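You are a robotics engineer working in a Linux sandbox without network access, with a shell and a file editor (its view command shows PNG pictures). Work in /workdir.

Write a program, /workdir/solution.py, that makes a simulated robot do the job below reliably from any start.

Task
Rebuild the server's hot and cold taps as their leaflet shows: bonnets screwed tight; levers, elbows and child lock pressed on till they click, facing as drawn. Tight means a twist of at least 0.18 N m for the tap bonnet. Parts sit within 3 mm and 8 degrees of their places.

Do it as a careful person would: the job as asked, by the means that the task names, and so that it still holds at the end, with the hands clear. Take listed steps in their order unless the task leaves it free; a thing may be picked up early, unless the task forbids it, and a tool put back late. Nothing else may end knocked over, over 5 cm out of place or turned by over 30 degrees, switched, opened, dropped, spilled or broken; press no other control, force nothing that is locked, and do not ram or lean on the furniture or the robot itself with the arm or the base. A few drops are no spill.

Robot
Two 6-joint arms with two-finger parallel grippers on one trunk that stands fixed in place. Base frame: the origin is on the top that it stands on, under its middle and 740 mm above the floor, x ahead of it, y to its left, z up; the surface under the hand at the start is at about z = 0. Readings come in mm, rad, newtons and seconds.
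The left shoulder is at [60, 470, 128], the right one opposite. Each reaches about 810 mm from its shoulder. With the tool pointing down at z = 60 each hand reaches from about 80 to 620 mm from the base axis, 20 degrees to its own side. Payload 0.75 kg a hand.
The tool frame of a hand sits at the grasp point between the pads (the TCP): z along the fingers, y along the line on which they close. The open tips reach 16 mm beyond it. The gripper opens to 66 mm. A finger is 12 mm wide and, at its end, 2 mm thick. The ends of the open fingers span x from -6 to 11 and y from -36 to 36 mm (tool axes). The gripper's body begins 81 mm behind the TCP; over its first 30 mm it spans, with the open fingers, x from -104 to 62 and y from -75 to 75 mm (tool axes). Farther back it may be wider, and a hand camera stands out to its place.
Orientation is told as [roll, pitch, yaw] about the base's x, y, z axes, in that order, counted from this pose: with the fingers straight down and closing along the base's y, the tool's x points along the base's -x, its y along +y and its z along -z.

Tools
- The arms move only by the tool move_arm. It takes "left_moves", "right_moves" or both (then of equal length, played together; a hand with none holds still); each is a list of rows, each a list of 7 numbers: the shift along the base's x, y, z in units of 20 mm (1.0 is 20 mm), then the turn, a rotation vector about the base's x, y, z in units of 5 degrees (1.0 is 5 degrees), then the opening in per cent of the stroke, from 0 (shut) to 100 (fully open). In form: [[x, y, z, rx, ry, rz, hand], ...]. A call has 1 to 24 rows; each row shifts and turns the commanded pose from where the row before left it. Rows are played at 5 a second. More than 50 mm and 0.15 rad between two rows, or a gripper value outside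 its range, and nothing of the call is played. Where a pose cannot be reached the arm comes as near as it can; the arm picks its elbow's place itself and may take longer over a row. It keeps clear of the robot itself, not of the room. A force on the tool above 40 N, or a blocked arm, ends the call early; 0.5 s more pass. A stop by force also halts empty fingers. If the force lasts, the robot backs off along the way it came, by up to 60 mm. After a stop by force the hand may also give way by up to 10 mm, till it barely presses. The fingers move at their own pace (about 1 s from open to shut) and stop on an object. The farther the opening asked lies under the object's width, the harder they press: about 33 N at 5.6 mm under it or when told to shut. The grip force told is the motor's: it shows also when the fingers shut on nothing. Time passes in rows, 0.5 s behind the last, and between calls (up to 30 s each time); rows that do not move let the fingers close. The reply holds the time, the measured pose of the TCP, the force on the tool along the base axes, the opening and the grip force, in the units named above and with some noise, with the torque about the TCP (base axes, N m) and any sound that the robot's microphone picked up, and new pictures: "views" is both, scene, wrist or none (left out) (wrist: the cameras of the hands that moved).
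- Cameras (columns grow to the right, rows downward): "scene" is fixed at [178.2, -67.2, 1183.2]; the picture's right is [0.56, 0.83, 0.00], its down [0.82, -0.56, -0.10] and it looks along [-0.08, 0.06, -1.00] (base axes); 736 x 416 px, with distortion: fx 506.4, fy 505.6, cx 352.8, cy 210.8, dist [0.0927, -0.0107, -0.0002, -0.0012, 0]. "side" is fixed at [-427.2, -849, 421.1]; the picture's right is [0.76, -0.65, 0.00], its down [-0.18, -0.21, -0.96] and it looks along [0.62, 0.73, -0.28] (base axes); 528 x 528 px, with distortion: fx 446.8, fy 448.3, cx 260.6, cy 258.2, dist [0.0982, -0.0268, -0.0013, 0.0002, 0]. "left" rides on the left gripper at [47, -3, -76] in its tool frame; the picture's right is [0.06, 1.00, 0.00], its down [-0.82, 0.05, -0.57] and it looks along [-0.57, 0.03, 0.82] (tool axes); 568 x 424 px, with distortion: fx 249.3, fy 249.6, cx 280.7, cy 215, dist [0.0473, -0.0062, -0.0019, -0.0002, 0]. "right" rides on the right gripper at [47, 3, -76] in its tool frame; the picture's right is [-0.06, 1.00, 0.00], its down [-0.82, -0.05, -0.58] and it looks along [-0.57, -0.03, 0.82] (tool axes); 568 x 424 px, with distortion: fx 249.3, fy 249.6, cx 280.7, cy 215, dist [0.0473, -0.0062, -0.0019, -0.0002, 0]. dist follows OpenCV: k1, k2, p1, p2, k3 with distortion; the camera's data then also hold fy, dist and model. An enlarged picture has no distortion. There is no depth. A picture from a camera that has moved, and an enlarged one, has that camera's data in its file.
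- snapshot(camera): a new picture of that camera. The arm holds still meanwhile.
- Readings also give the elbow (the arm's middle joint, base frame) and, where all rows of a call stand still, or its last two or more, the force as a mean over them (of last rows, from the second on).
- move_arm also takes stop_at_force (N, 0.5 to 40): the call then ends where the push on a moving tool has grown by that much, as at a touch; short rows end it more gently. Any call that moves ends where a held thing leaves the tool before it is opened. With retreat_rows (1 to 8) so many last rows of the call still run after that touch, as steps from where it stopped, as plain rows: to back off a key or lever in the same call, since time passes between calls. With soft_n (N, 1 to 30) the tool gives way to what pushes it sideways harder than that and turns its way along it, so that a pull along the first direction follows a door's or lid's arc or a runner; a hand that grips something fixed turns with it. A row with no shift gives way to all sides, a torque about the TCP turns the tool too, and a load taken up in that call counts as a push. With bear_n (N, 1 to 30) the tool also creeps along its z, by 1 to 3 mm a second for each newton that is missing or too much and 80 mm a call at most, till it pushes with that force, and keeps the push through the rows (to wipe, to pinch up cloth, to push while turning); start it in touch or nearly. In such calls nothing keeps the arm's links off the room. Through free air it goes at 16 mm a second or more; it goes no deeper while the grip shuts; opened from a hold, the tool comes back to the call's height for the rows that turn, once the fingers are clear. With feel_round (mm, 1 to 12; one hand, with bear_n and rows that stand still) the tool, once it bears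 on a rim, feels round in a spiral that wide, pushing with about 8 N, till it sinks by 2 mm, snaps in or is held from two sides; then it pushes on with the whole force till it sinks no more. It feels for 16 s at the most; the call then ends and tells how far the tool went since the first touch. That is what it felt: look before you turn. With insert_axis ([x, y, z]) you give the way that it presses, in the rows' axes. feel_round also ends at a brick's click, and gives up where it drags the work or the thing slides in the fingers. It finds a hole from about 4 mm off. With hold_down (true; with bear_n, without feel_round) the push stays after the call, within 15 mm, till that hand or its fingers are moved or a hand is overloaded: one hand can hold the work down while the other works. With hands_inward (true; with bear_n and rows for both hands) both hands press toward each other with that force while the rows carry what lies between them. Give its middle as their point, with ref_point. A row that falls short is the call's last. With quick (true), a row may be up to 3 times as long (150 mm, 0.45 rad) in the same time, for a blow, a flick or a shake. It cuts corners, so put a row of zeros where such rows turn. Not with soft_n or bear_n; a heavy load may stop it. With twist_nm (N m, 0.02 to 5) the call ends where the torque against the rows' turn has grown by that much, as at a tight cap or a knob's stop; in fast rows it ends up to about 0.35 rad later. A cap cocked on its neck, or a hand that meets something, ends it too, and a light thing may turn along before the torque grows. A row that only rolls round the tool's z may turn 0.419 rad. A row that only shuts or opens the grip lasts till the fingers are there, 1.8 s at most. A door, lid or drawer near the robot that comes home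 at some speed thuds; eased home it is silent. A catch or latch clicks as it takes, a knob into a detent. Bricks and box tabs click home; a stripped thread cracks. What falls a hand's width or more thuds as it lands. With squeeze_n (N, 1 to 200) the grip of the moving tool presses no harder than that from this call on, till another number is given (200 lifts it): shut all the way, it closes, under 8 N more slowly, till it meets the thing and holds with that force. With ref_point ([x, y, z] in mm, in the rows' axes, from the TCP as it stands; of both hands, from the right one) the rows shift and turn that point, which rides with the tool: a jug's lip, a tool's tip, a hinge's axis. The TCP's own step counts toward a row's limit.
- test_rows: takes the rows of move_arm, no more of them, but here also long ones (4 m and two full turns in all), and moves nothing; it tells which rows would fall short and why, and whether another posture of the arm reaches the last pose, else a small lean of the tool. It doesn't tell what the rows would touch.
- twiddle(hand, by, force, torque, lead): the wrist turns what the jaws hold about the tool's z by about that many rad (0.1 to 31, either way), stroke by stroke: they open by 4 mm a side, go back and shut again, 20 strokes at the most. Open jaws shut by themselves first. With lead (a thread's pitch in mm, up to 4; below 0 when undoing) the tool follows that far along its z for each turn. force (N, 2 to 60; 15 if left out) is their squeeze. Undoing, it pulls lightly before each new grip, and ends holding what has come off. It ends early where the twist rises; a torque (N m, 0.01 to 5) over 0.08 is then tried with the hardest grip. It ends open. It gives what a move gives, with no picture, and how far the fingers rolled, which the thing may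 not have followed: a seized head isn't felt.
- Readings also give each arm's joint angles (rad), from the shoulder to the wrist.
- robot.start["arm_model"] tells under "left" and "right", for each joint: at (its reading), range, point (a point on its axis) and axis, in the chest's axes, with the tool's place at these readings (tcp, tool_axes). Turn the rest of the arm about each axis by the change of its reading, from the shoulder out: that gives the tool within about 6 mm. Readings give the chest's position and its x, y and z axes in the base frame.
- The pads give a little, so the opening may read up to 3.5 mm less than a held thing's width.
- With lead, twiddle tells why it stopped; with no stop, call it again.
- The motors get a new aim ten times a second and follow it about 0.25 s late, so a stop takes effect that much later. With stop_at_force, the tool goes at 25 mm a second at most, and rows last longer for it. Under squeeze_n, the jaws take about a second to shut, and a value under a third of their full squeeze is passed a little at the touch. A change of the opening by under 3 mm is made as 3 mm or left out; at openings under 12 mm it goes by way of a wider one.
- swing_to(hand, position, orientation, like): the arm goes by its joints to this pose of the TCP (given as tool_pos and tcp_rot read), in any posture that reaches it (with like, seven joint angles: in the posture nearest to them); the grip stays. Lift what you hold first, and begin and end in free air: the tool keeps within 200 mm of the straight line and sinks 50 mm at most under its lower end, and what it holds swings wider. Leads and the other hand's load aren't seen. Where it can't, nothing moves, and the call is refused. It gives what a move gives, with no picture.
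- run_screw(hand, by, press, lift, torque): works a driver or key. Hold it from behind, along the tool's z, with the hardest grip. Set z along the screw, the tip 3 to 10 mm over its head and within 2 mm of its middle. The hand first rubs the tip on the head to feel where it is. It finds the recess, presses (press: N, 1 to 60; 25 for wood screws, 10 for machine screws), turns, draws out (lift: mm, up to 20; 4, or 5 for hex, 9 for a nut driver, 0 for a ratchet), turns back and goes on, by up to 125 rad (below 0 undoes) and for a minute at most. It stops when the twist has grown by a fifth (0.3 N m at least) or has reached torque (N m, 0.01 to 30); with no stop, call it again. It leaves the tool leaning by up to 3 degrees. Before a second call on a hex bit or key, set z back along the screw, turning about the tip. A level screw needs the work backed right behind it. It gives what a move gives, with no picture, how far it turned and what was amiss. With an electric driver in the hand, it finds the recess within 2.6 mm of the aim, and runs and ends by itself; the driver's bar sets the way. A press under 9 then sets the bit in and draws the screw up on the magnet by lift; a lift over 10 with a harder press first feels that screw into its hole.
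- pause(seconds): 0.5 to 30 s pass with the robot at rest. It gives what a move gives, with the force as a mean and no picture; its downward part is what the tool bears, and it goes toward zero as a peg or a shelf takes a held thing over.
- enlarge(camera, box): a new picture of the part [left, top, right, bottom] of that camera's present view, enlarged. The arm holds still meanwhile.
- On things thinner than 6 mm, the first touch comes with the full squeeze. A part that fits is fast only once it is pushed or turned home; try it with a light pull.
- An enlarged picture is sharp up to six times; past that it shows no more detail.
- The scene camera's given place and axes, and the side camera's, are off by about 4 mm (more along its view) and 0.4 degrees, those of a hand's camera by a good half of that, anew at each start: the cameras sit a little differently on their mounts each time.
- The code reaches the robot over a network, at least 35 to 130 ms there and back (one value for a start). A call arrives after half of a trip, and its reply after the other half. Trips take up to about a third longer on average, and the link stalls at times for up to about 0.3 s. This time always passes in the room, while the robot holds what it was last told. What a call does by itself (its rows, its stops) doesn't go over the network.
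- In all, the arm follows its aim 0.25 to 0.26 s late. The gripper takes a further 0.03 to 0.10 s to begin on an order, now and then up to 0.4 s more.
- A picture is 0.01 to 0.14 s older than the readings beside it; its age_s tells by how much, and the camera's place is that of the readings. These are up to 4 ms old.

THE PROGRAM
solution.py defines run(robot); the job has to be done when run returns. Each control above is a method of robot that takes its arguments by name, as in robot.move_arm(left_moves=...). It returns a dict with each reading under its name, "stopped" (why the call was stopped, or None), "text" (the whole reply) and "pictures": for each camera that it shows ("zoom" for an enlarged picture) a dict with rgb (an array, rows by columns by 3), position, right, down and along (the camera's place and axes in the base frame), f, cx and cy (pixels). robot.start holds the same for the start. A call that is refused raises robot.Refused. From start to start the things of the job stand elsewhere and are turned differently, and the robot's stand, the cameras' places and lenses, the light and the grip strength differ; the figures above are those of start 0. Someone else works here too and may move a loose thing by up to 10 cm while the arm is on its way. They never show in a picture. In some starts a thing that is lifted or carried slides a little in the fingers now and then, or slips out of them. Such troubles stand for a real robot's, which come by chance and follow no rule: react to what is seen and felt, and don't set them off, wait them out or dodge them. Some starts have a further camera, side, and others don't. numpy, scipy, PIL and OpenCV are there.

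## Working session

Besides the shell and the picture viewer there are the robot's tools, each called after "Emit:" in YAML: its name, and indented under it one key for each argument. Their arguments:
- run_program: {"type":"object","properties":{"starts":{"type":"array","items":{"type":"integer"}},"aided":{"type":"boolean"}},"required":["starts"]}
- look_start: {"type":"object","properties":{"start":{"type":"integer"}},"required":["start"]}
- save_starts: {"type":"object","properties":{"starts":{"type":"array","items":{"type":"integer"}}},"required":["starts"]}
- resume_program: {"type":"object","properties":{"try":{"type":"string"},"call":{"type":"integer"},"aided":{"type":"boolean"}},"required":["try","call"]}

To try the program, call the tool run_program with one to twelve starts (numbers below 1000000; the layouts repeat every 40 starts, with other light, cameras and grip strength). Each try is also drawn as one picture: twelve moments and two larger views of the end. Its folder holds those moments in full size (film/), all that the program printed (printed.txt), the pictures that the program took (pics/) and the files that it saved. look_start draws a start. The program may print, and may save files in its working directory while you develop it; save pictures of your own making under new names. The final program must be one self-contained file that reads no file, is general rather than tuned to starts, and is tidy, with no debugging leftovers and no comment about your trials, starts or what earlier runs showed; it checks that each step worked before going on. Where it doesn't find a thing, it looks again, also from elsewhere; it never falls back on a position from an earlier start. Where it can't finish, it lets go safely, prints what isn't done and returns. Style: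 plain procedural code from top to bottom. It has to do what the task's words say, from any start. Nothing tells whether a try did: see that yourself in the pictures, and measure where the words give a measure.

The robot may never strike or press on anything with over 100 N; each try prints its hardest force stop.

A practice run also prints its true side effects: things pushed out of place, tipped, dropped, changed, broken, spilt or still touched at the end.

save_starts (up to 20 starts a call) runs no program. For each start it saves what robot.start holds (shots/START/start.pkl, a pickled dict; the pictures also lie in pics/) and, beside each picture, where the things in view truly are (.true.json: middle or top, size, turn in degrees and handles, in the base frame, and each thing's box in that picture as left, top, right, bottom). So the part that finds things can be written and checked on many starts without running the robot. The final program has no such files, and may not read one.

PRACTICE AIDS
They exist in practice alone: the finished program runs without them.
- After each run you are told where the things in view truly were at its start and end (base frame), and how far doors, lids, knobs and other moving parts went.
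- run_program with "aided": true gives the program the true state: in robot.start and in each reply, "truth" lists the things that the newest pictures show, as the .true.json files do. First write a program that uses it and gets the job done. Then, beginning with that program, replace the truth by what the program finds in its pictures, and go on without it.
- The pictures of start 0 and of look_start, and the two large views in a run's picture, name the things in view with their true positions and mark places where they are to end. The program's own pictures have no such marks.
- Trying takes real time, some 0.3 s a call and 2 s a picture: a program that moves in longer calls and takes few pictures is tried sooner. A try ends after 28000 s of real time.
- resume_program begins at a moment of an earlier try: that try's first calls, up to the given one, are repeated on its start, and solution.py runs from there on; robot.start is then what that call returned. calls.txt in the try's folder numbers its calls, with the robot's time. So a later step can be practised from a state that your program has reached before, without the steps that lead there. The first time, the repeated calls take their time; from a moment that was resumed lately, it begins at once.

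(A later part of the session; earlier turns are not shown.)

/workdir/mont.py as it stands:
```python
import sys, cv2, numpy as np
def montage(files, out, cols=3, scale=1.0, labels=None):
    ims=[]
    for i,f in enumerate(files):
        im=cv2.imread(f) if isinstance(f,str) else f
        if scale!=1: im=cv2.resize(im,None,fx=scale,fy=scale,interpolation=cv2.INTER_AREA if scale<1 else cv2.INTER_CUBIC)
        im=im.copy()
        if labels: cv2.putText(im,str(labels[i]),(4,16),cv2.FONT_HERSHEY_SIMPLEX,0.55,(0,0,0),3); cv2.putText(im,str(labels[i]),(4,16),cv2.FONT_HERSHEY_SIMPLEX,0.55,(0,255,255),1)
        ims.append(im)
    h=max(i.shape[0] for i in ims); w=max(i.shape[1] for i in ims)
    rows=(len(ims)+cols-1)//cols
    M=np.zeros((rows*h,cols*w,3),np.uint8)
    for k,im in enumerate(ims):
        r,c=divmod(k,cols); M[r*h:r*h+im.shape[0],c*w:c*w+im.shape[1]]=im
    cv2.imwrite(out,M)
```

```bash
cd /workdir && cat sc.py lo.sh sol.sh rp.py sf.py | head -150; ls runs 2>/dev/null | tail -15; ls | head -80
```

```text
"""dev: show calls a..b of a run"""
import sys,harness as H,numpy as np
run,a,b=sys.argv[1],int(sys.argv[2]),int(sys.argv[3]); pat=sys.argv[4:] 
for n,(name,kw,r) in enumerate(H.read_calls('runs/'+run)):
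    if n>b: break
    if n<a: continue
    hand=next((h for h in('left','right') if h+'_moves' in kw or kw.get('hand')==h or kw.get('camera')==h),None) or globals().get('last','left'); last=hand
    rows=np.array(kw.get(hand+'_moves',np.zeros((0,7))))
    T=[(t['name'].split()[-1],[int(x) for x in t['centre']],t['tilt']) for t in r.get('truth') or [] if any(p in t['name'] for p in pat)] if isinstance(r,dict) else ''
    if name in('enlarge','snapshot'): print(n,name,kw['camera'],T); continue
    print(n,'%.1f'%r['time'],name,hand,len(rows),'sum',(rows[:,:3].sum(0)*20).round().astype(int).tolist(),'open',rows[-1:,6].round(1).tolist(),{k:v for k,v in kw.items() if k in('squeeze_n',)},'pos',np.round(r[hand+'_tool_pos']).astype(int).tolist(),'w',r[hand+'_width'],'f',r[hand+'_gripper_force'],'F',np.round(r[hand+'_ft_force']).astype(int).tolist(),H.extra(r),T)
#!/bin/bash
# compact log view: lo.sh RUN [from] [to]
sed -e 's/^ *//' -e 's/, /,/g' -e 's/\.0\([],]\)/\1/g' -e 's/<move_arm> {} //' runs/$1/out.txt | awk -v a=${2:-0} -v b=${3:-99999} '{n=substr($2,2)+0; if(n>=a&&n<=b){$1="";print}}' | cut -c2-${W:-190}
#!/bin/bash
printf "import sys; sys.path.insert(0,'/workdir')\nimport devrun\ndef run(robot): devrun.run(robot,$1,$2)\n" > /workdir/solution.py
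"""dev: replay a run offline with main.py (or its own main) and stop at a call; gives M, job, last view"""
import sys,pickle,numpy as np,harness as H,devrun
def state(run,call,own=True,fn=None):
    d='/workdir/runs/'+run; M=devrun.load_main(d+'/main_used.py' if own else '/workdir/main.py')
    rb=H.Replay(d,open('/dev/null','w')); H.STATE['n']=0; box={}
    R=M.Record
    tr=M.take_readings
    def t(job,r): box['job']=job; return tr(job,r)
    M.take_readings=t
    hv=M.hand_view
    class Stop(BaseException): pass
    views={}
    def h(job,arm,*a):
        v=hv(job,arm,*a); views[H.STATE['n']]=(pickle.dumps(v),arm.hand)
        if H.STATE['n']>=call: raise Stop
        return v
    M.hand_view=h
    try: M.run(rb)
    except Stop: pass
    job=box['job']; job.robot=None
    return job,{k:(pickle.loads(v[0]),v[1]) for k,v in list(views.items())[-3:]}
if __name__=='__main__':
    run,call=sys.argv[1],int(sys.argv[2]); pickle.dump(state(run,call),open('/workdir/tmp/st_%s_%d.pkl'%(run,call),'wb'))
import sys,cv2
from mont import montage
d=sys.argv[1]; d=d if '/' in d else 'runs/'+d
ks=[int(k) for k in sys.argv[2].split(',')]
montage([cv2.imread(f'{d}/fits/{k:03d}.jpg') for k in ks],'tmp/a.png',int(sys.argv[3]) if len(sys.argv)>3 else 3,float(sys.argv[4]) if len(sys.argv)>4 else 1,ks)
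043_start1039
044_start1021
044_start1023
045_start1024
045_start1025
045_start1027
045_start1028
045_start1029
045_start1030
045_start1031
045_start1032
045_start1033
045_start1034
045_start1035
045_start1036
__pycache__
an.py
build.py
cases.py
dev.py
devrun.py
ds.py
ed.py
exp1.py
exp10.py
exp11.py
exp12.py
exp13.py
exp14.py
exp15.py
exp16.py
exp17.py
exp18.py
exp19.py
exp2.py
exp3.py
exp4.py
exp5.py
exp6.py
exp7.py
exp8.py
exp9.py
fixm.py
good_043.py
harness.py
insp.py
jl.py
kin.py
lagfit.py
lg.py
lo.sh
low.py
main.py
mkck.py
mkclose.py
mkinsp.py
mont.py
partm.py
pics
rp.py
rs.py
runs
sc.py
sf.py
sfit.py
shapefit.py
shots
sol.sh
solution.py
src
st12.py
start0
t1.py
t10.py
t11.py
t12.py
t13.py
t14.py
t15.py
t16.py
t17.py
t18.py
t19.py
t2.py
t20.py
t21.py
t22.py
t23.py
t24.py
t25.py
t26.py
t27.py
t28.py
t29.py
```

```bash
cd /workdir && cat devrun.py
```

```text
"""dev only: runs main.run with event logging"""
import sys; sys.path.insert(0,'/workdir')
import harness as H, numpy as np, pickle, os, traceback, time, shutil, importlib.util
from harness import P
NAMES={'cup':'valve cup','stem':'valve stem','spring':'valve spring','ring':'sealing ring','bonnet':'tap bonnet','elbow':'inlet elbow','red lever':'red tap lever','blue lever':'blue tap lever','lock':'child lock button'}
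LOOKS=45
def r1(v): return np.round(np.asarray(v,float),1).tolist()
def r0(v): return np.round(np.asarray(v,float)).astype(int).tolist()
def instrument(M,d='.',save=True):
    os.makedirs(d+'/fits',exist_ok=True); S=H.STATE; last={}; HELD=open(d+'/held.pkl','wb')
    def wrap(name,after=None,before=None):
        f=getattr(M,name,None)
        if f is None: return
        def g(*a,**k):
            b=before(*a,**k) if before else None
            r=f(*a,**k)
            if after:
                try: after(r,b,*a,**k)
                except Exception as e: P('logerr',name,repr(e))
            return r
        setattr(M,name,g)
    def pic(view,shape,pose,screens=()):
        S['k']+=1
        if save: H.cv2.imwrite(d+'/fits/%03d.jpg'%S['k'],H.draw(M,view,shape,pose,screens,step=2),[H.cv2.IMWRITE_JPEG_QUALITY,85])
        return 'pic%d'%S['k']
    def TT(kind,near):
        t=H.truth(NAMES[kind],near)[:1]
        return 'TRUE %s z%s yaw%d tilt%d'%(r0(t[0]['centre'][:2]),r0(t[0]['foot_top_z']),t[0]['yaw'],t[0]['tilt']) if t else ''
    def desc(p): return '%s%s q%.2f%s%s'%(p.kind,r0(M.place_of(p)),p.quality,'' if p.pose[2,2]>.95 else ' up%.1f'%p.pose[2,2],'n' if p.near else '')
    wrap('hand_view',lambda r,b,*a,**k:last.update(view=r))
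    wrap('locate',lambda r,b,*a,**k:last.update(loc=r))
    wrap('fit',lambda r,b,*a,**k:last.update(fit=r,q=max(last.get('q',0),r.quality)))
    wrap('colour_share',lambda r,b,*a,**k:last.update(col=r))
    wrap('calibrate',lambda r,b,job:P('CALIB',r,r1(job.unit[:3,3]),[r1(np.degrees(a.offsets)) for a in job.arms]))
    wrap('search',lambda r,b,job,names,*a:P('SEARCHED',names if len(names)==1 else 'all','missing',M.missing(job,names),[desc(p) for p in job.things if p.side is None and (p.quality<.7 if len(names)>1 else p.kind in names)]))
    wrap('look_closer',lambda r,b,job,part,arm=None:P(' closer',desc(part),'->',[desc(p) for p in M.loose(job,part.kind)],pic(last['view'],M.SHAPES[part.kind],min(M.loose(job,part.kind)+[part],key=lambda p:M.norm(M.place_of(p)-M.place_of(part))+20*(p is part)).pose)))
    wrap('move_part',lambda r,b,job,plan:r or P('MOVE FAILED'),lambda job,plan:P('==',desc(plan.part),'side',plan.target.side,plan.arm.hand,'cost %.1f %.1f'%(plan.cost,plan.way.cost),'sort',r0(plan.way.sort),'q',r1(M.joints_for(plan.arm,plan.part.pose@plan.way.grip))))
    wrap('look_at_part',lambda r,b,job,arm,part,*a:P('  look',r,'q%.2f col%.2f'%(last['loc'].quality,last.get('col',0)),'d',r1(M.place_of(part)-b),pic(last['view'],M.SHAPES[part.kind],last['loc'].pose)),lambda job,arm,part,*a:M.place_of(part))
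    wrap('close_on',lambda r,b,job,plan:P('  grip w%.1f f%.1f'%(plan.arm.width,job.reply[plan.arm.hand+'_gripper_force']),'miss',r1(M.miss(plan.arm,plan.start))))
    def lih(r,b,job,plan,*a):
        arm=plan.arm; A=M.frame(M.PINCH); dd=M.six_of(M.inv(A)@plan.held@M.inv(b)@A); pose=arm.pose@plan.held
        v=last['view']; pickle.dump(dict(n=S['n'],kind=plan.part.kind,way=plan.way,pose=arm.pose,width=arm.width,before=b,after=plan.held,ok=bool(r),png=H.cv2.imencode('.png',v.rgb)[1],mask=H.cv2.imencode('.png',v.mask)[1],f=v.f,centre=v.centre,cam=v.pose),HELD); HELD.flush()
        P('  held' if r else '  NOT HELD','q%.2f w%.1f'%(last['q'],arm.width),'d',r1(dd[:3]),r0(np.degrees(dd[3:])),pic(last['view'],M.held_shape(arm,plan),pose),'' if r else TT(plan.part.kind,pose[:3,3]))
    wrap('look_in_hand',lih,lambda job,plan,*a:(last.update(q=0),plan.held)[1])
    wrap('unit_shift',lambda r,b,job,view,point,*a:last.update(us='us q%.2f %s'%(last['fit'].quality,r1(M.apply(r,point)-point))))
    wrap('stir_down',lambda r,b,job,arm,start,goal,*a:P('  lowered',r,last.get('us'),'from',b[0],'to',r1(M.apply(arm.pose,M.PINCH)-M.apply(goal,M.PINCH)),'dF',r0(np.array(job.reply[arm.hand+'_ft_force'])-b[1]),'w%.1f'%arm.width,'lean',int(M.angle_between(goal[:3,2],[0,0,-1]))),lambda job,arm,start,*a:(r1(M.apply(arm.pose,M.PINCH)-M.apply(start,M.PINCH)),np.array(job.reply[arm.hand+'_ft_force'])))
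    def ins(r,b,job,arm,part,side,*a):
        o=M.inv(M.seat_of(job,part.kind,side))@part.pose
        P('  INSPECT',part.kind,side,r,'q%.2f col%.2f'%(part.quality,last.get('col',0)),r1(o[:3,3]),'tilt%d turn%d'%(M.angle_between(o[:3,2],[0,0,1]),M.heading(o[:3,0])),last.get('us'),pic(last['view'],M.SHAPES[part.kind],part.pose,M.placed(M.UNIT,job.unit)),TT(part.kind,part.pose[:3,3]))
    wrap('inspect',ins)
    wrap('come_down_on',lambda r,b,job,arm,part,h,roll,*a:P('  down on',part.kind,arm.hand,'h%.1f roll%d'%(h,roll),r is not None,last.get('us')))
    def tw(r,b,job,arm,point,first,lastr,*a):
        if abs(first-lastr)>6 or r>.012: P('   twist %d..%d lag %.3f w%.1f'%(first,lastr,r,arm.width),job.reply[arm.hand+'_torque'],r1(M.apply(arm.pose,M.PINCH)-point))
    wrap('twist',tw)
    wrap('set_grip',lambda r,b,job,arm,o,**k:abs(o-35.4)<.5 and k and P('  light grip w%.1f f%.1f'%(arm.width,job.reply[arm.hand+'_gripper_force'])))
    wrap('settle',lambda r,b,job,arm,goal,*a:a==(0.45,0.9) and P('  ring at',r1(M.apply(arm.pose,M.PINCH)-M.apply(goal,M.PINCH)),'lean',int(M.angle_between(goal[:3,2],[0,0,-1])),'w%.1f'%arm.width,last.get('us')))
    def pl(r,b,job,arm,*a,**k):
        if last.get('pressing'): P('    play',r,'tipz %.1f'%M.apply(arm.pose,M.TIP)[2],job.reply[arm.hand+'_ft_force']) if len(a[0])==11 else None
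    wrap('play',pl)
    wrap('press',lambda r,b,job,part:(last.update(pressing=0),P('  PRESSED',part.kind,r)),lambda *a:last.update(pressing=1))
    wrap('screw_down',lambda r,b,job,part:P('  SCREWED',r))
    wrap('put_back',None,lambda job,plan:P('PUT BACK',plan.part.kind))
    wrap('put_down',lambda r,b,job,plan:r and P('  put down',r0(job.things[-1].pose[:3,3]),TT(plan.part.kind,job.things[-1].pose[:3,3])))
    wrap('lower',lambda r,b,job,plan,goal,stir:(r is None or r>=3.2) and P('  STUCK',plan.part.kind,r and round(r,1),'stir',stir))
    def guard(job,arm,point,distance,*a):
        last['far']=last.get('far',0)+(distance==150)
        if last['far']>LOOKS: raise RuntimeError('dev: search too long')
    wrap('go_look',None,guard)
    wrap('hook_out',lambda r,b,job,plan:P('HOOKED',r,r0(M.place_of(plan.target.hooked)),TT('spring',M.place_of(plan.target.hooked))),lambda job,plan:P('  hook at',r1(M.place_of(plan.target.hooked)),TT('spring',M.place_of(plan.target.hooked))))
    wrap('settle',lambda r,b,job,arm,goal,*a:r or P('  settle failed',r1(M.miss(arm,goal)),r1(arm.q),job.reply[arm.hand+'_ft_force']))
    def ck(job,name):
        rb=job.robot; job.robot=None; pickle.dump((job,S['n']),open(d+'/ck_%s.pkl'%name.replace(' ',''),'wb')); job.robot=rb; P('STEP',name,'cpu %d'%time.process_time())
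    wrap('install',lambda r,b,job,name:r or P('INSTALL FAILED',name),ck)
def load_main(path):
    spec=importlib.util.spec_from_file_location('M',path); M=importlib.util.module_from_spec(spec); spec.loader.exec_module(M); return M
def finish(M,job,name,stop=None):
    todo=list(M.KINDS); todo=todo[todo.index(name):todo.index(stop) if stop else None]
    while todo and M.install(job,todo[0]): todo.pop(0)
    for arm in job.arms: M.park(job,arm)
    print('left',todo)
def run(robot,resume=None,stop=None):
    shutil.copy('/workdir/main.py','main_used.py'); M=load_main('main_used.py')
    robot=H.Proxy(robot); instrument(M)
    try:
        if resume and len(resume)==3:
            job,n=pickle.load(open('/workdir/runs/%s/at_%d.pkl'%(resume[0],resume[2]),'rb')); job.robot=robot; H.STATE['n']=n
            if os.path.exists('/workdir/hook.py'): exec(open('/workdir/hook.py').read(),dict(M=M,job=job,P=P,np=np))
            finish(M,job,resume[1],stop)
        elif resume:
            job,n=pickle.load(open('/workdir/runs/%s/ck_%s.pkl'%(resume[0],resume[1].replace(' ','')),'rb')); job.robot=robot; [setattr(t,'spread',getattr(t,'spread',M.RESTING)) for t in job.things]; job.failed_grips=[]; H.STATE['n']=n; finish(M,job,resume[1],stop)
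        else:
            if stop:
                inst=M.install
                def upto(job,name):
                    if name==stop:
                        rb=job.robot; job.robot=None; pickle.dump((job,H.STATE['n']),open('ck_%s.pkl'%name.replace(' ',''),'wb')); job.robot=rb; P('STEP',name,'cpu 0'); return False
                    return inst(job,name)
                M.install=upto
            M.run(robot)
    except Exception:
        e=traceback.format_exc(); P('DEV ABORT' if 'dev: ' in e[-60:] else e); print(e[-40:] if 'dev: ' in e[-60:] else e[-400:])
    P('END cpu %d'%time.process_time())
```

```bash
cd /workdir && grep -n "STEP elbow" runs/045_start1028/out.txt; N=$(grep "STEP elbow" runs/045_start1028/out.txt | sed 's/.*#\([0-9]*\).*/\1/'); W=170 ./lo.sh 045_start1028 $N 900 | head -90
```

```text
152: 893.4 #548 STEP elbow cpu 84
#548 INSPECT bonnet 1 True q0.80 col0.86 [0.3,0.1,-0.6] tilt0 turn0 us q0.77 [-0.7,0.1,0.4] pic82 TRUE [342,-12] z[71,94] yaw39 tilt0
#548 SCREWED True
#548 STEP elbow cpu 84
#548 == elbow[498,-261,9] q1.01 up-0.0n side None right cost 11.8 6.1 sort [1,45,0] q [0.8,0.6,1.6,-0.9,1.1,1.9]
#550 look True q0.82 col0.87 d [-1.1,2.3,-2.6] pic83
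#552 look True q0.74 col0.71 d [0.2,-0.2,0] pic84
#557 grip w37.0 f5.7 miss [0.5,1]
#560 held q0.76 w31.6 d [-0.4,-0.2,1.4] [1,0,0] pic85
#562 held q0.79 w31.6 d [-0.2,-0,0.4] [0,1,0] pic86
#567 put down [25,-168,0] TRUE [20,-165] z[0,28] yaw30 tilt0
#569 closer elbow[20,-160,15] q1.00 -> ['elbow[172,-6,10] q0.86 up0.0','elbow[20,-162,15] q0.92n'] pic87
#569 == elbow[20,-162,15] q0.92n side -1 right cost 0.3 0.1 sort [0,0,0] q [1.7,0.1,2.2,-0,0.9,-0.4]
#571 look True q0.85 col0.98 d [0.1,-0.3,0.5] pic88
#573 look True q0.80 col0.85 d [-0.1,-0.1,-0] pic89
#579 grip w14.2 f3.9 miss [0.7,0.1]
#582 held q0.75 w14.2 d [-0,0.1,1] [0,0,0] pic90
#584 held q0.71 w14.2 d [0.5,0.1,-0.7] [-1,0,0] pic91
#586 held q0.57 w17.2 d [0.8,-0.2,-1.1] [1,1,0] pic92
#591 lowered True us q0.72 [-0.1,-0.2,-0] from [0.2,0.3,-1] to [1.4,0.4,6.7] dF [-4,-8,11] w17.2 lean 0
#591 STUCK elbow 6.7 stir 0.6
#594 held q0.56 w17.2 d [0.9,0.1,-0.2] [1,6,-2] pic93
#596 held q0.57 w17.2 d [0.3,0.1,-0.8] [0,1,0] pic94
#600 lowered True us q0.70 [-0.1,-0.1,0.2] from [-0.2,-0.2,-1.1] to [3.7,1.8,9.9] dF [-8,-11,8] w17.6 lean 7
#600 STUCK elbow 9.9 stir 0.95
#603 held q0.51 w17.4 d [0.4,0.1,-0.7] [0,7,-3] pic95
#605 held q0.53 w17.4 d [-0.1,-0,0.4] [0,0,-1] pic96
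#607 held q0.54 w17.4 d [-0,0,-0.1] [0,0,0] pic97
#610 lowered True us q0.75 [-0.2,0.2,0.2] from [-0,0.3,-0.8] to [0.2,0.1,3] dF [8,9,10] w17.4 lean 15
#614 INSPECT elbow -1 True q0.70 col1.00 [-0.3,-0.1,2.3] tilt2 turn3 us q0.70 [0.2,-0.3,-0.5] pic98 TRUE [415,-107] z[63,97] yaw-86 tilt9
#618 down on elbow right h17.3 roll-42 True us q0.68 [-0,-0.2,-0.3]
#625 INSPECT elbow -1 True q0.78 col1.00 [-0.9,-0.1,3.7] tilt8 turn2 us q0.69 [0,-0.4,-0.7] pic99 TRUE [415,-108] z[63,97] yaw-88 tilt9
#634 down on elbow right h32.0 roll0 True us q0.73 [0,-0.2,-0.6]
#636 heard: snap
#636 play True tipz 90.8 [-8.9,-8.3,5]
#637 PRESSED elbow True
#639 INSPECT elbow -1 True q0.81 col0.97 [-0.3,-0.2,0.5] tilt0 turn0 us q0.72 [-0,-0.4,-0.4] pic100 TRUE [414,-108] z[64,92] yaw-90 tilt0
#643 closer elbow[172,-6,10] q0.86 up0.0 -> ['elbow[172,-8,10] q1.02 up-0.0n'] pic101
#643 == elbow[172,-8,10] q1.02 up-0.0n side None right cost 17.0 2.1 sort [2,-8,0] q [1.3,0.5,1.6,-0,1,0.1]
#648 look True q0.86 col0.95 d [-0.1,2.9,-1.7] pic102
#650 look True q0.84 col0.94 d [-0.2,0,-0.4] pic103
#658 grip w24.0 f4.3 miss [0.4,0.4]
#661 held q0.87 w24.0 d [0.1,0.2,0.3] [0,0,0] pic104
#663 held q0.85 w24.0 d [-0.1,0,0.4] [0,0,0] pic105
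#669 put down [55,-170,11] TRUE [42,-163] z[-3,19] yaw91 tilt90
#671 closer elbow[40,-160,10] q1.00 up0.0 -> ['elbow[41,-161,9] q1.02 up-0.0n'] pic106
#671 == elbow[41,-161,9] q1.02 up-0.0n side None right cost 11.8 6.0 sort [1,45,0] q [2.1,0.4,2,-0.7,1.3,2.4]
#673 look True q0.81 col0.91 d [-2.7,0.3,-2.1] pic107
#675 look True q0.75 col0.70 d [-0.1,-0.4,-0.5] pic108
#680 grip w31.2 f5.1 miss [0.7,0]
#683 held q0.75 w31.2 d [-1.1,-0.2,1.2] [1,0,0] pic109
#685 held q0.76 w31.2 d [-0.3,0,0.7] [0,0,0] pic110
#690 put down [145,-188,0] TRUE [139,-180] z[0,28] yaw30 tilt0
#692 closer elbow[140,-180,15] q1.00 -> ['elbow[140,-178,15] q0.88n'] pic111
#692 == elbow[140,-178,15] q0.88n side 1 right cost 0.9 0.3 sort [0,-8,0] q [1.2,-0,2.3,0.1,0.8,-1]
#694 look True q0.81 col0.98 d [0.6,-0.9,0.9] pic112
#696 look True q0.82 col0.90 d [-0.1,0.1,-0] pic113
#701 grip w14.4 f4.0 miss [0.8,0.2]
#704 held q0.79 w14.4 d [-0.6,0,0.6] [0,0,0] pic114
#706 held q0.74 w14.6 d [-0,0,0.2] [0,0,0] pic115
#708 held q0.60 w17.2 d [1.1,-0.1,-1.7] [1,1,0] pic116
#715 lowered True us q0.68 [-0.8,-0.1,-0.8] from [0.2,0.5,1.7] to [1.9,3.2,10.4] dF [17,26,5] w17.2 lean 8
#715 STUCK elbow 10.4 stir 0.6
#718 held q0.62 w17.2 d [0.3,0,-0.3] [0,1,0] pic117
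#720 held q0.60 w17.2 d [0.6,0.2,-1.3] [0,0,0] pic118
#726 settle failed [2.1,3.1] [1,0.8,0.8,-0.1,1.5,1] [-0.7,-1.5,2.9]
#727 lowered True us q0.69 [-1,0,-0.6] from [1.2,1.7,3.1] to [0.9,3.4,11.3] dF [13,18,4] w17.2 lean 9
#727 STUCK elbow 11.3 stir 0.95
#730 held q0.60 w17.2 d [-0,0,0.5] [0,1,0] pic119
#732 held q0.59 w17.2 d [0.1,0,-0.3] [0,0,0] pic120
#738 settle failed [3.9,6] [1,0.8,0.8,-0.1,1.5,1] [13,19.1,1.8]
#739 lowered True us q0.70 [-0.9,0,-0.8] from [2.9,2.6,6] to [2.5,2.8,11.3] dF [0,0,3] w17.2 lean 10
#739 STUCK elbow 11.3 stir 1.2999999999999998
#745 INSPECT elbow 1 False q0.88 col0.00 [1.8,3.1,13.5] tilt1 turn0 us q0.71 [0.2,-0.6,-0.1] pic121 TRUE [414,-108] z[64,92] yaw-90 tilt0
#749 INSPECT elbow 1 False q1.00 col0.09 [0,-0,0] tilt0 turn0 us q0.68 [-0.3,-0.1,-0.4] pic122 TRUE [414,-108] z[64,92] yaw-90 tilt0
#762 closer elbow[492,-1,10] q0.56 up-0.0 -> ['elbow[488,-6,10] q0.89 up-0.0n'] pic123
#762 SEARCHED ['elbow'] missing [] ['elbow[488,-6,10] q0.89 up-0.0n']
#762 == elbow[488,-6,10] q0.89 up-0.0n side None right cost 18.0 2.6 sort [2,165,0] q [0.8,0.9,0.8,-0,1.1,0]
#764 look True q0.77 col0.84 d [0.5,0.5,-1.3] pic124
#766 look True q0.80 col0.80 d [0.3,0.3,-0.9] pic125
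#774 grip w22.6 f5.6 miss [3.8,2.7]
#777 held q0.71 w22.6 d [-1.6,0.1,1.2] [0,-1,0] pic126
#779 held q0.71 w22.6 d [-0.2,0,0.4] [0,0,0] pic127
#785 put down [55,-150,11] TRUE [42,-165] z[-3,19] yaw90 tilt90
#787 closer elbow[40,-160,10] q1.00 up0.0 -> ['elbow[41,-162,10] q0.95 up0.0n'] pic128
#787 == elbow[41,-162,10] q0.95 up0.0n side None right cost 11.9 4.9 sort [1,-45,0] q [2.1,0.3,2.1,-0.7,1.2,-0.5]
#789 look True q0.83 col0.82 d [-2.5,-0.4,-1.3] pic129
#791 look True q0.84 col0.98 d [0.2,-0.1,-1.1] pic130
#795 grip w31.2 f5.1 miss [1,0.1]
#798 held q0.84 w31.2 d [-0.2,-0.2,1.5] [1,-1,0] pic131
#801 held q0.77 w31.2 d [-0.1,-0,0.1] [0,0,1] pic132
```

```bash
cd /workdir && python sf.py 045_start1028 91,92,94,115,116,120 3 0.8 && python sc.py 045_start1028 704 745 elbow
```

```text
704 enlarge right [('elbow', [138, -178, 59], 0), ('elbow', [414, -108, 78], 0)]
705 1177.8 move_arm right 22 sum [262, 174, 38] open [0.0] {} pos [404, -6, 124] w 14.6 f 5.0 F [2, 3, 4] [] [('elbow', [413, -8, 107], 1), ('elbow', [414, -108, 78], 0)]
706 enlarge right [('elbow', [413, -8, 107], 1), ('elbow', [414, -108, 78], 0)]
707 1179.8 move_arm right 3 sum [0, -2, 14] open [0.0] {} pos [404, -7, 111] w 17.2 f 7.6 F [1, 2, -5] [] [('elbow', [413, -9, 94], 0), ('elbow', [414, -108, 78], 0)]
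708 enlarge right [('elbow', [413, -9, 94], 0), ('elbow', [414, -108, 78], 0)]
709 1181.3 move_arm right 2 sum [2, 0, -1] open [0.0] {} pos [406, -7, 110] w 17.2 f 7.9 F [13, 20, 3] [] [('elbow', [415, -9, 93], 1), ('elbow', [414, -108, 78], 0)]
710 1182.1 move_arm right 1 sum [1, 0, 3] open [0.0] {} pos [406, -6, 113] w 17.2 f 8.0 F [14, 20, 4] [] [('elbow', [416, -8, 96], 1), ('elbow', [414, -108, 78], 0)]
711 1183.2 move_arm right 2 sum [0, 0, 1] open [0.0] {} pos [406, -6, 114] w 17.2 f 7.5 F [13, 20, 3] [] [('elbow', [416, -8, 97], 2), ('elbow', [414, -108, 78], 0)]
712 1184.3 move_arm right 2 sum [0, -1, -25] open [0.0] {} pos [405, -8, 113] w 17.2 f 7.7 F [3, 5, 4] [] [('elbow', [415, -9, 96], 1), ('elbow', [414, -108, 78], 0)]
713 1185.3 move_arm right 2 sum [1, 0, -1] open [0.0] {} pos [405, -8, 111] w 17.2 f 8.0 F [3, 5, 4] [] [('elbow', [415, -9, 95], 1), ('elbow', [414, -108, 78], 0)]
714 1186.1 move_arm right 1 sum [0, -1, -1] open [0.0] {} pos [405, -9, 109] w 17.2 f 7.4 F [-11, -16, -4] [] [('elbow', [415, -11, 92], 1), ('elbow', [414, -108, 78], 0)]
715 1190.7 move_arm right 20 sum [-2, 3, 14] open [0.0] {} pos [407, -7, 108] w 17.2 f 7.7 F [6, 10, 1] [] [('elbow', [417, -8, 90], 2), ('elbow', [414, -108, 78], 0)]
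716 1191.9 move_arm right 3 sum [4, 3, 7] open [0.0] {} pos [410, -3, 130] w 17.2 f 7.6 F [-11, -17, -5] [] [('elbow', [420, -4, 113], 3), ('elbow', [414, -108, 78], 0)]
717 1193.4 move_arm right 4 sum [-1, -5, 17] open [0.0] {} pos [409, -8, 124] w 17.2 f 7.9 F [15, 21, 4] [] [('elbow', [419, -10, 107], 1), ('elbow', [414, -108, 78], 0)]
718 enlarge right [('elbow', [419, -10, 107], 1), ('elbow', [414, -108, 78], 0)]
719 1194.9 move_arm right 3 sum [-3, 2, -9] open [0.0] {} pos [407, -6, 116] w 17.2 f 8.1 F [13, 20, 3] [] [('elbow', [418, -8, 99], 1), ('elbow', [414, -108, 78], 0)]
720 enlarge right [('elbow', [418, -8, 98], 1), ('elbow', [414, -108, 78], 0)]
721 1196.5 move_arm right 4 sum [2, 0, -2] open [0.0] {} pos [408, -7, 113] w 17.2 f 7.6 F [13, 19, 3] [] [('elbow', [418, -9, 96], 2), ('elbow', [414, -108, 78], 0)]
722 1197.5 move_arm right 2 sum [-1, -1, -26] open [0.0] {} pos [408, -8, 112] w 17.2 f 7.8 F [2, 3, 4] [] [('elbow', [418, -10, 96], 2), ('elbow', [414, -108, 78], 0)]
723 1198.5 move_arm right 2 sum [1, -1, -1] open [0.0] {} pos [407, -9, 108] w 17.2 f 8.4 F [-12, -18, -4] [] [('elbow', [417, -11, 92], 1), ('elbow', [414, -108, 78], 0)]
724 1199.3 move_arm right 1 sum [0, 2, 26] open [0.0] {} pos [408, -7, 109] w 17.2 f 7.7 F [10, 14, 2] [] [('elbow', [418, -9, 92], 1), ('elbow', [414, -108, 78], 0)]
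725 1200.1 move_arm right 1 sum [0, -2, 0] open [0.0] {} pos [408, -8, 110] w 17.2 f 8.0 F [13, 20, 3] [] [('elbow', [418, -10, 93], 2), ('elbow', [414, -108, 78], 0)]
726 1201.0 move_arm right 1 sum [-1, 0, -26] open [0.0] {} pos [407, -8, 109] w 17.2 f 7.7 F [-1, -2, 3] [] [('elbow', [417, -10, 93], 1), ('elbow', [414, -108, 78], 0)]
727 1205.6 move_arm right 20 sum [0, 1, 13] open [0.0] {} pos [407, -7, 107] w 17.2 f 8.0 F [12, 16, 7] [] [('elbow', [417, -9, 90], 1), ('elbow', [414, -108, 78], 0)]
728 1206.8 move_arm right 3 sum [2, 3, 8] open [0.0] {} pos [409, -4, 130] w 17.2 f 7.5 F [-12, -17, -4] [] [('elbow', [419, -6, 114], 2), ('elbow', [414, -108, 78], 0)]
729 1208.2 move_arm right 4 sum [1, -5, 16] open [0.0] {} pos [407, -6, 123] w 17.2 f 7.7 F [15, 21, 4] [] [('elbow', [417, -8, 106], 1), ('elbow', [414, -108, 78], 0)]
730 enlarge right [('elbow', [417, -8, 106], 1), ('elbow', [414, -108, 78], 0)]
731 1209.7 move_arm right 3 sum [-2, 2, -8] open [0.0] {} pos [406, -5, 116] w 17.2 f 8.2 F [13, 20, 4] [] [('elbow', [417, -7, 99], 2), ('elbow', [414, -108, 78], 0)]
732 enlarge right [('elbow', [417, -7, 99], 2), ('elbow', [414, -108, 78], 0)]
733 1211.6 move_arm right 4 sum [3, -2, -28] open [0.0] {} pos [408, -6, 115] w 17.2 f 7.3 F [2, 2, 4] [] [('elbow', [419, -8, 98], 2), ('elbow', [414, -108, 78], 0)]
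734 1212.6 move_arm right 2 sum [-1, 1, 0] open [0.0] {} pos [409, -7, 115] w 17.2 f 8.2 F [-3, -4, 0] [] [('elbow', [419, -8, 98], 2), ('elbow', [414, -108, 78], 0)]
735 1213.7 move_arm right 2 sum [-1, 0, -1] open [0.0] {} pos [408, -6, 114] w 17.2 f 7.4 F [-1, -2, 2] [] [('elbow', [419, -8, 97], 2), ('elbow', [414, -108, 78], 0)]
736 1214.7 move_arm right 2 sum [-1, 0, 0] open [0.0] {} pos [409, -6, 112] w 17.2 f 7.7 F [-7, -9, -1] [] [('elbow', [419, -8, 95], 2), ('elbow', [414, -108, 78], 0)]
737 1215.7 move_arm right 2 sum [1, 0, 26] open [0.0] {} pos [409, -6, 111] w 17.2 f 7.5 F [14, 20, 4] [] [('elbow', [419, -9, 94], 2), ('elbow', [414, -108, 78], 0)]
738 1216.7 move_arm right 2 sum [-2, -1, 0] open [0.0] {} pos [409, -8, 112] w 17.2 f 7.4 F [13, 19, 2] [] [('elbow', [419, -9, 96], 2), ('elbow', [414, -108, 78], 0)]
739 1221.3 move_arm right 20 sum [0, 1, -12] open [0.0] {} pos [408, -7, 107] w 17.2 f 8.0 F [13, 19, 5] [] [('elbow', [419, -9, 90], 0), ('elbow', [414, -108, 78], 0)]
740 1222.6 move_arm right 1 sum [3, 2, 1] open [39.4] {} pos [408, -7, 107] w 26.2 f 0.0 F [2, 1, -1] [] [('elbow', [487, -3, 8], 90), ('elbow', [414, -108, 78], 0)]
741 1224.2 move_arm right 5 sum [0, 0, 25] open [39.4] {} pos [410, -5, 150] w 26.2 f 0.0 F [-12, -18, -6] [] [('elbow', [487, -3, 8], 90), ('elbow', [414, -108, 78], 0)]
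742 1226.2 move_arm right 6 sum [-5, -16, 23] open [100.0] {} pos [406, -19, 152] w 66.0 f 0.1 F [12, 15, 4] [] [('elbow', [487, -3, 8], 90), ('elbow', [414, -108, 78], 0)]
743 enlarge right [('elbow', [487, -3, 8], 90), ('elbow', [414, -108, 78], 0)]
744 1233.2 move_arm right 16 sum [-18, 7, -4] open [100.0] {} pos [389, -11, 156] w 66.0 f 0.0 F [9, 13, 3] [] [('elbow', [487, -3, 8], 90), ('elbow', [414, -108, 78], 0)]
745 enlarge right [('elbow', [487, -3, 8], 90), ('elbow', [414, -108, 78], 0)]
```

View /workdir/tmp/a.png

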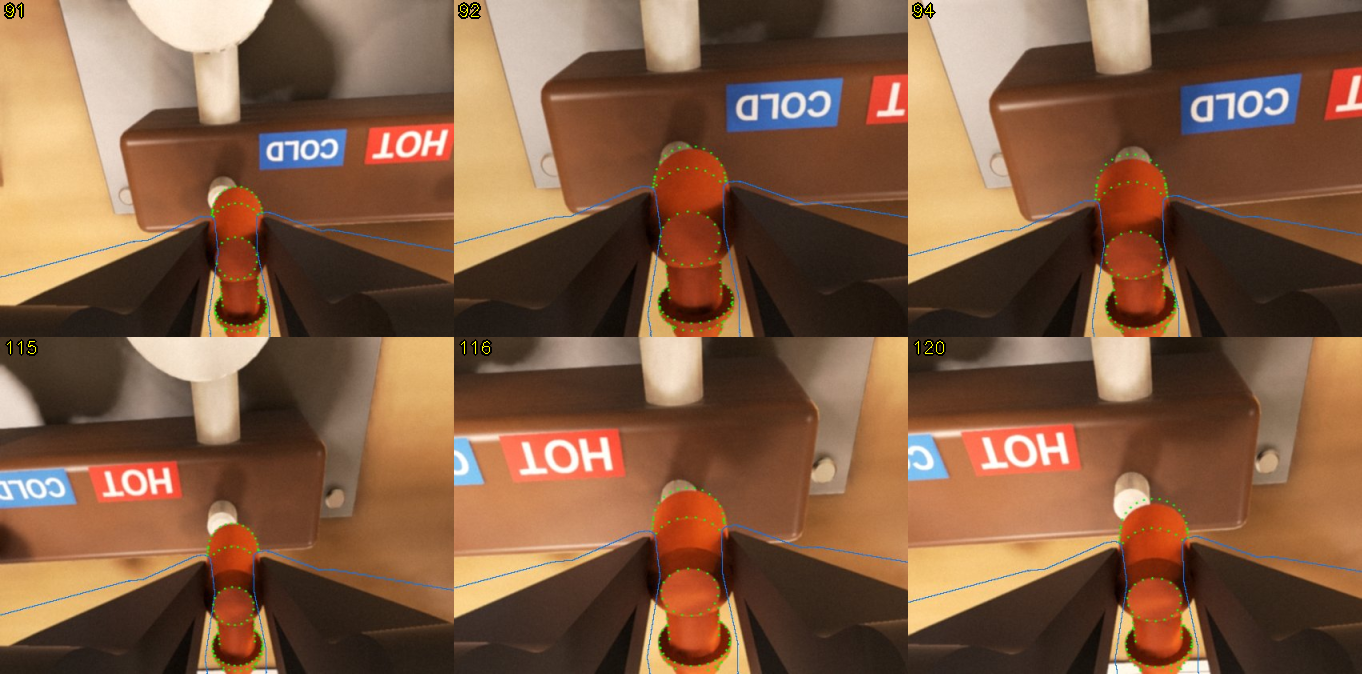

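```bash
cd /workdir && cat low.py; python low.py 043 045 | head -60; grep -c STUCK runs/04[345]*/out.txt
```

```text
import glob,re,sys,numpy as np
R={}
for f in sorted(sum([glob.glob('runs/%s*/out.txt'%p) for p in sys.argv[1:]],[])):
    L=open(f).read().split('\n')
    for i,l in enumerate(L):
        m=re.search(r'#(\d+) +lowered (\w+) .*from (\[.*?\]) to (\[.*?\]) dF (\[.*?\]) w(\S+) lean (\d+)',l)
        if m:
            n=next((x for x in L[i:] if 'INSPECT' in x),None)
            if not n: continue
            k=re.search(r'INSPECT (.*?) -?1 (\w+) q\S+ col\S+ (\[.*?\]) tilt(\d+)',n); z=eval(k.group(3))[2]; kind=k.group(1)
            good=k.group(2)=='True' and int(k.group(4))<9 and z<(10 if kind=='bonnet' else 4.5)
            R.setdefault(kind,[]).append((good,f[5:-8],m.group(1),eval(m.group(3)),eval(m.group(4)),eval(m.group(5)),int(m.group(7)),z,int(k.group(4))))
for k,v in R.items():
    g=[x for x in v if x[0]]; z=np.array([x[4][2] for x in g]); xy=np.array([np.hypot(*x[4][:2]) for x in g])
    print(k,len(g),'end z',np.percentile(z,[0,10,50,90,100]).round(1),'xy',np.percentile(xy,[50,90,100]).round(1),'from z',np.percentile([x[3][2] for x in g],[0,50,90,100]).round(1))
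    for x in v:
        if not x[0]: print('   BAD',*x[1:])
cup 51 end z [-3.8 -1.4  0.1  2.8  5.3] xy [0.7 1.2 1.7] from z [-1.5 -0.1  0.9  2.4]
   BAD 043_start1018 66 [-0.2, -0.0, 0.2] [0.1, -0.4, 4.3] [4, -5, 9] 9 26.8 11
stem 48 end z [-4.9 -3.2 -0.4  1.6  2.3] xy [0.8 1.5 2.1] from z [-1.4 -0.2  0.6  4.3]
spring 51 end z [-3.6 -1.6  0.6  2.7  5.1] xy [0.8 1.7 2.6] from z [-1.6 -0.3  0.5  1.2]
   BAD 043_start1016 204 [-0.3, 0.1, -0.9] [1.3, 0.7, 3.3] [-4, -13, 5] 2 20.9 0
   BAD 043_start1026 232 [0.2, 0.0, 1.4] [1.8, -2.8, 7.8] [2, 0, 4] 45 24.8 0
bonnet 45 end z [-1.6 -1.2  0.1  3.2  6.9] xy [0.7 1.5 2.6] from z [-1.4 -0.1  0.8  1.5]
   BAD 045_start1029 429 [-0.2, 0.4, -0.1] [0.9, 3.0, 7.8] [3, 6, 11] 7 15.0 1
   BAD 045_start1029 438 [0.1, -0.1, 0.5] [0.9, 3.3, 6.9] [2, 1, 9] 14 15.0 1
   BAD 045_start1029 447 [0.4, 0.2, 0.1] [1.8, 2.8, 7.8] [-2, -9, 14] 18 15.0 1
   BAD 045_start1036 484 [0.0, 0.3, -1.2] [0.5, -0.0, 1.0] [1, -4, 10] 2 8.4 0
   BAD 045_start1036 538 [-0.2, -0.2, 0.1] [0.4, -0.4, 3.6] [-4, 4, 7] 1 10.5 0
   BAD 045_start1036 552 [-0.1, 0.4, 0.5] [0.5, -0.4, 3.0] [8, -12, 15] 3 10.5 0
elbow 43 end z [-1.6 -1.2  0.9  6.6  9.9] xy [0.8 1.3 4.1] from z [-1.3 -0.2  1.   1.4]
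   BAD 043_start1009 535 [0.4, 0.1, 0.1] [0.8, -1.1, 5.1] [3, -12, 14] 7 5.9 17
   BAD 043_start1009 560 [0.0, 0.2, 0.3] [2.1, -0.1, 3.5] [7, -15, 12] 7 5.3 14
   BAD 043_start1015 714 [-1.6, 0.8, 0.4] [2.2, -1.0, 8.1] [-8, 12, 8] 1 4.7 3
   BAD 043_start1018 617 [-0.0, -0.2, 0.1] [0.1, -0.4, 5.9] [2, -2, 15] 6 6.3 14
   BAD 045_start1028 715 [0.2, 0.5, 1.7] [1.9, 3.2, 10.4] [17, 26, 5] 8 13.5 1
   BAD 045_start1028 727 [1.2, 1.7, 3.1] [0.9, 3.4, 11.3] [13, 18, 4] 9 13.5 1
   BAD 045_start1028 739 [2.9, 2.6, 6.0] [2.5, 2.8, 11.3] [0, 0, 3] 10 13.5 1
   BAD 045_start1028 831 [1.2, 3.4, 6.5] [1.3, 3.3, 12.2] [0, 1, 1] 8 8.3 22
   BAD 045_start1028 843 [1.8, 4.3, 8.0] [2.4, 4.1, 9.5] [12, 14, 0] 8 8.3 22
   BAD 045_start1028 855 [1.4, 3.3, 6.0] [3.8, 1.4, 6.1] [-4, -7, 6] 8 8.3 22
   BAD 045_start1028 958 [0.2, 1.1, 3.9] [1.1, 2.6, 8.4] [22, 30, 8] 7 13.1 1
   BAD 045_start1028 970 [1.3, 1.6, 1.4] [1.7, 1.4, 9.4] [18, 27, 6] 12 13.1 1
   BAD 045_start1028 982 [0.6, 0.9, 1.9] [2.1, 3.0, 10.7] [12, 18, 7] 17 13.1 1
   BAD 045_start1030 659 [-0.0, -0.3, 0.8] [0.3, -0.2, 6.4] [-8, 12, 12] 1 12.9 1
   BAD 045_start1030 667 [-0.3, -0.3, -0.6] [2.1, -0.6, 6.9] [-1, 2, 16] 2 12.9 1
   BAD 045_start1030 678 [0.5, 0.1, 1.1] [5.3, -0.9, 10.0] [8, -9, 10] 11 12.9 1
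   BAD 045_start1033 555 [-0.6, 1.5, 0.3] [2.8, 0.1, 6.1] [-4, -7, 7] 0 6.9 20
   BAD 045_start1033 564 [-0.4, -0.1, -0.4] [3.8, 1.5, 9.4] [-3, -5, 9] 11 6.9 20
   BAD 045_start1033 571 [-0.2, 0.1, 1.1] [2.9, -0.3, 6.1] [-8, -14, 7] 20 6.9 20
red lever 19 end z [-3.5 -2.6  0.4  2.   5.2] xy [0.7 1.5 2.7] from z [-3.6  0.3  1.9  4.7]
blue lever 19 end z [-1.9 -1.2 -0.4  2.3  4.8] xy [0.8 1.5 3.5] from z [-1.4 -0.2  0.3  1. ]
lock 19 end z [-2.2 -1.2  0.1  2.4  2.9] xy [0.8 1.7 2.2] from z [-3.1 -0.2  0.9  1.3]
ring 1 end z [-1.4 -1.4 -1.4 -1.4 -1.4] xy [1.4 1.4 1.4] from z [-0.3 -0.3 -0.3 -0.3]
runs/043_start1009/out.txt:0
runs/043_start1011/out.txt:0
runs/043_start1013/out.txt:0
runs/043_start1015/out.txt:0
runs/043_start1016/out.txt:0
runs/043_start1017/out.txt:0
runs/043_start1018/out.txt:0
runs/043_start1019/out.txt:0
runs/043_start1020/out.txt:0
runs/043_start1022/out.txt:0
runs/043_start1026/out.txt:0
runs/043_start1039/out.txt:0
runs/045_start1024/out.txt:4
runs/045_start1025/out.txt:0
runs/045_start1027/out.txt:0
runs/045_start1028/out.txt:12
runs/045_start1029/out.txt:3
runs/045_start1030/out.txt:4
runs/045_start1031/out.txt:0
runs/045_start1032/out.txt:0
runs/045_start1033/out.txt:5
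runs/045_start1034/out.txt:2
runs/045_start1035/out.txt:2
runs/045_start1036/out.txt:1
```

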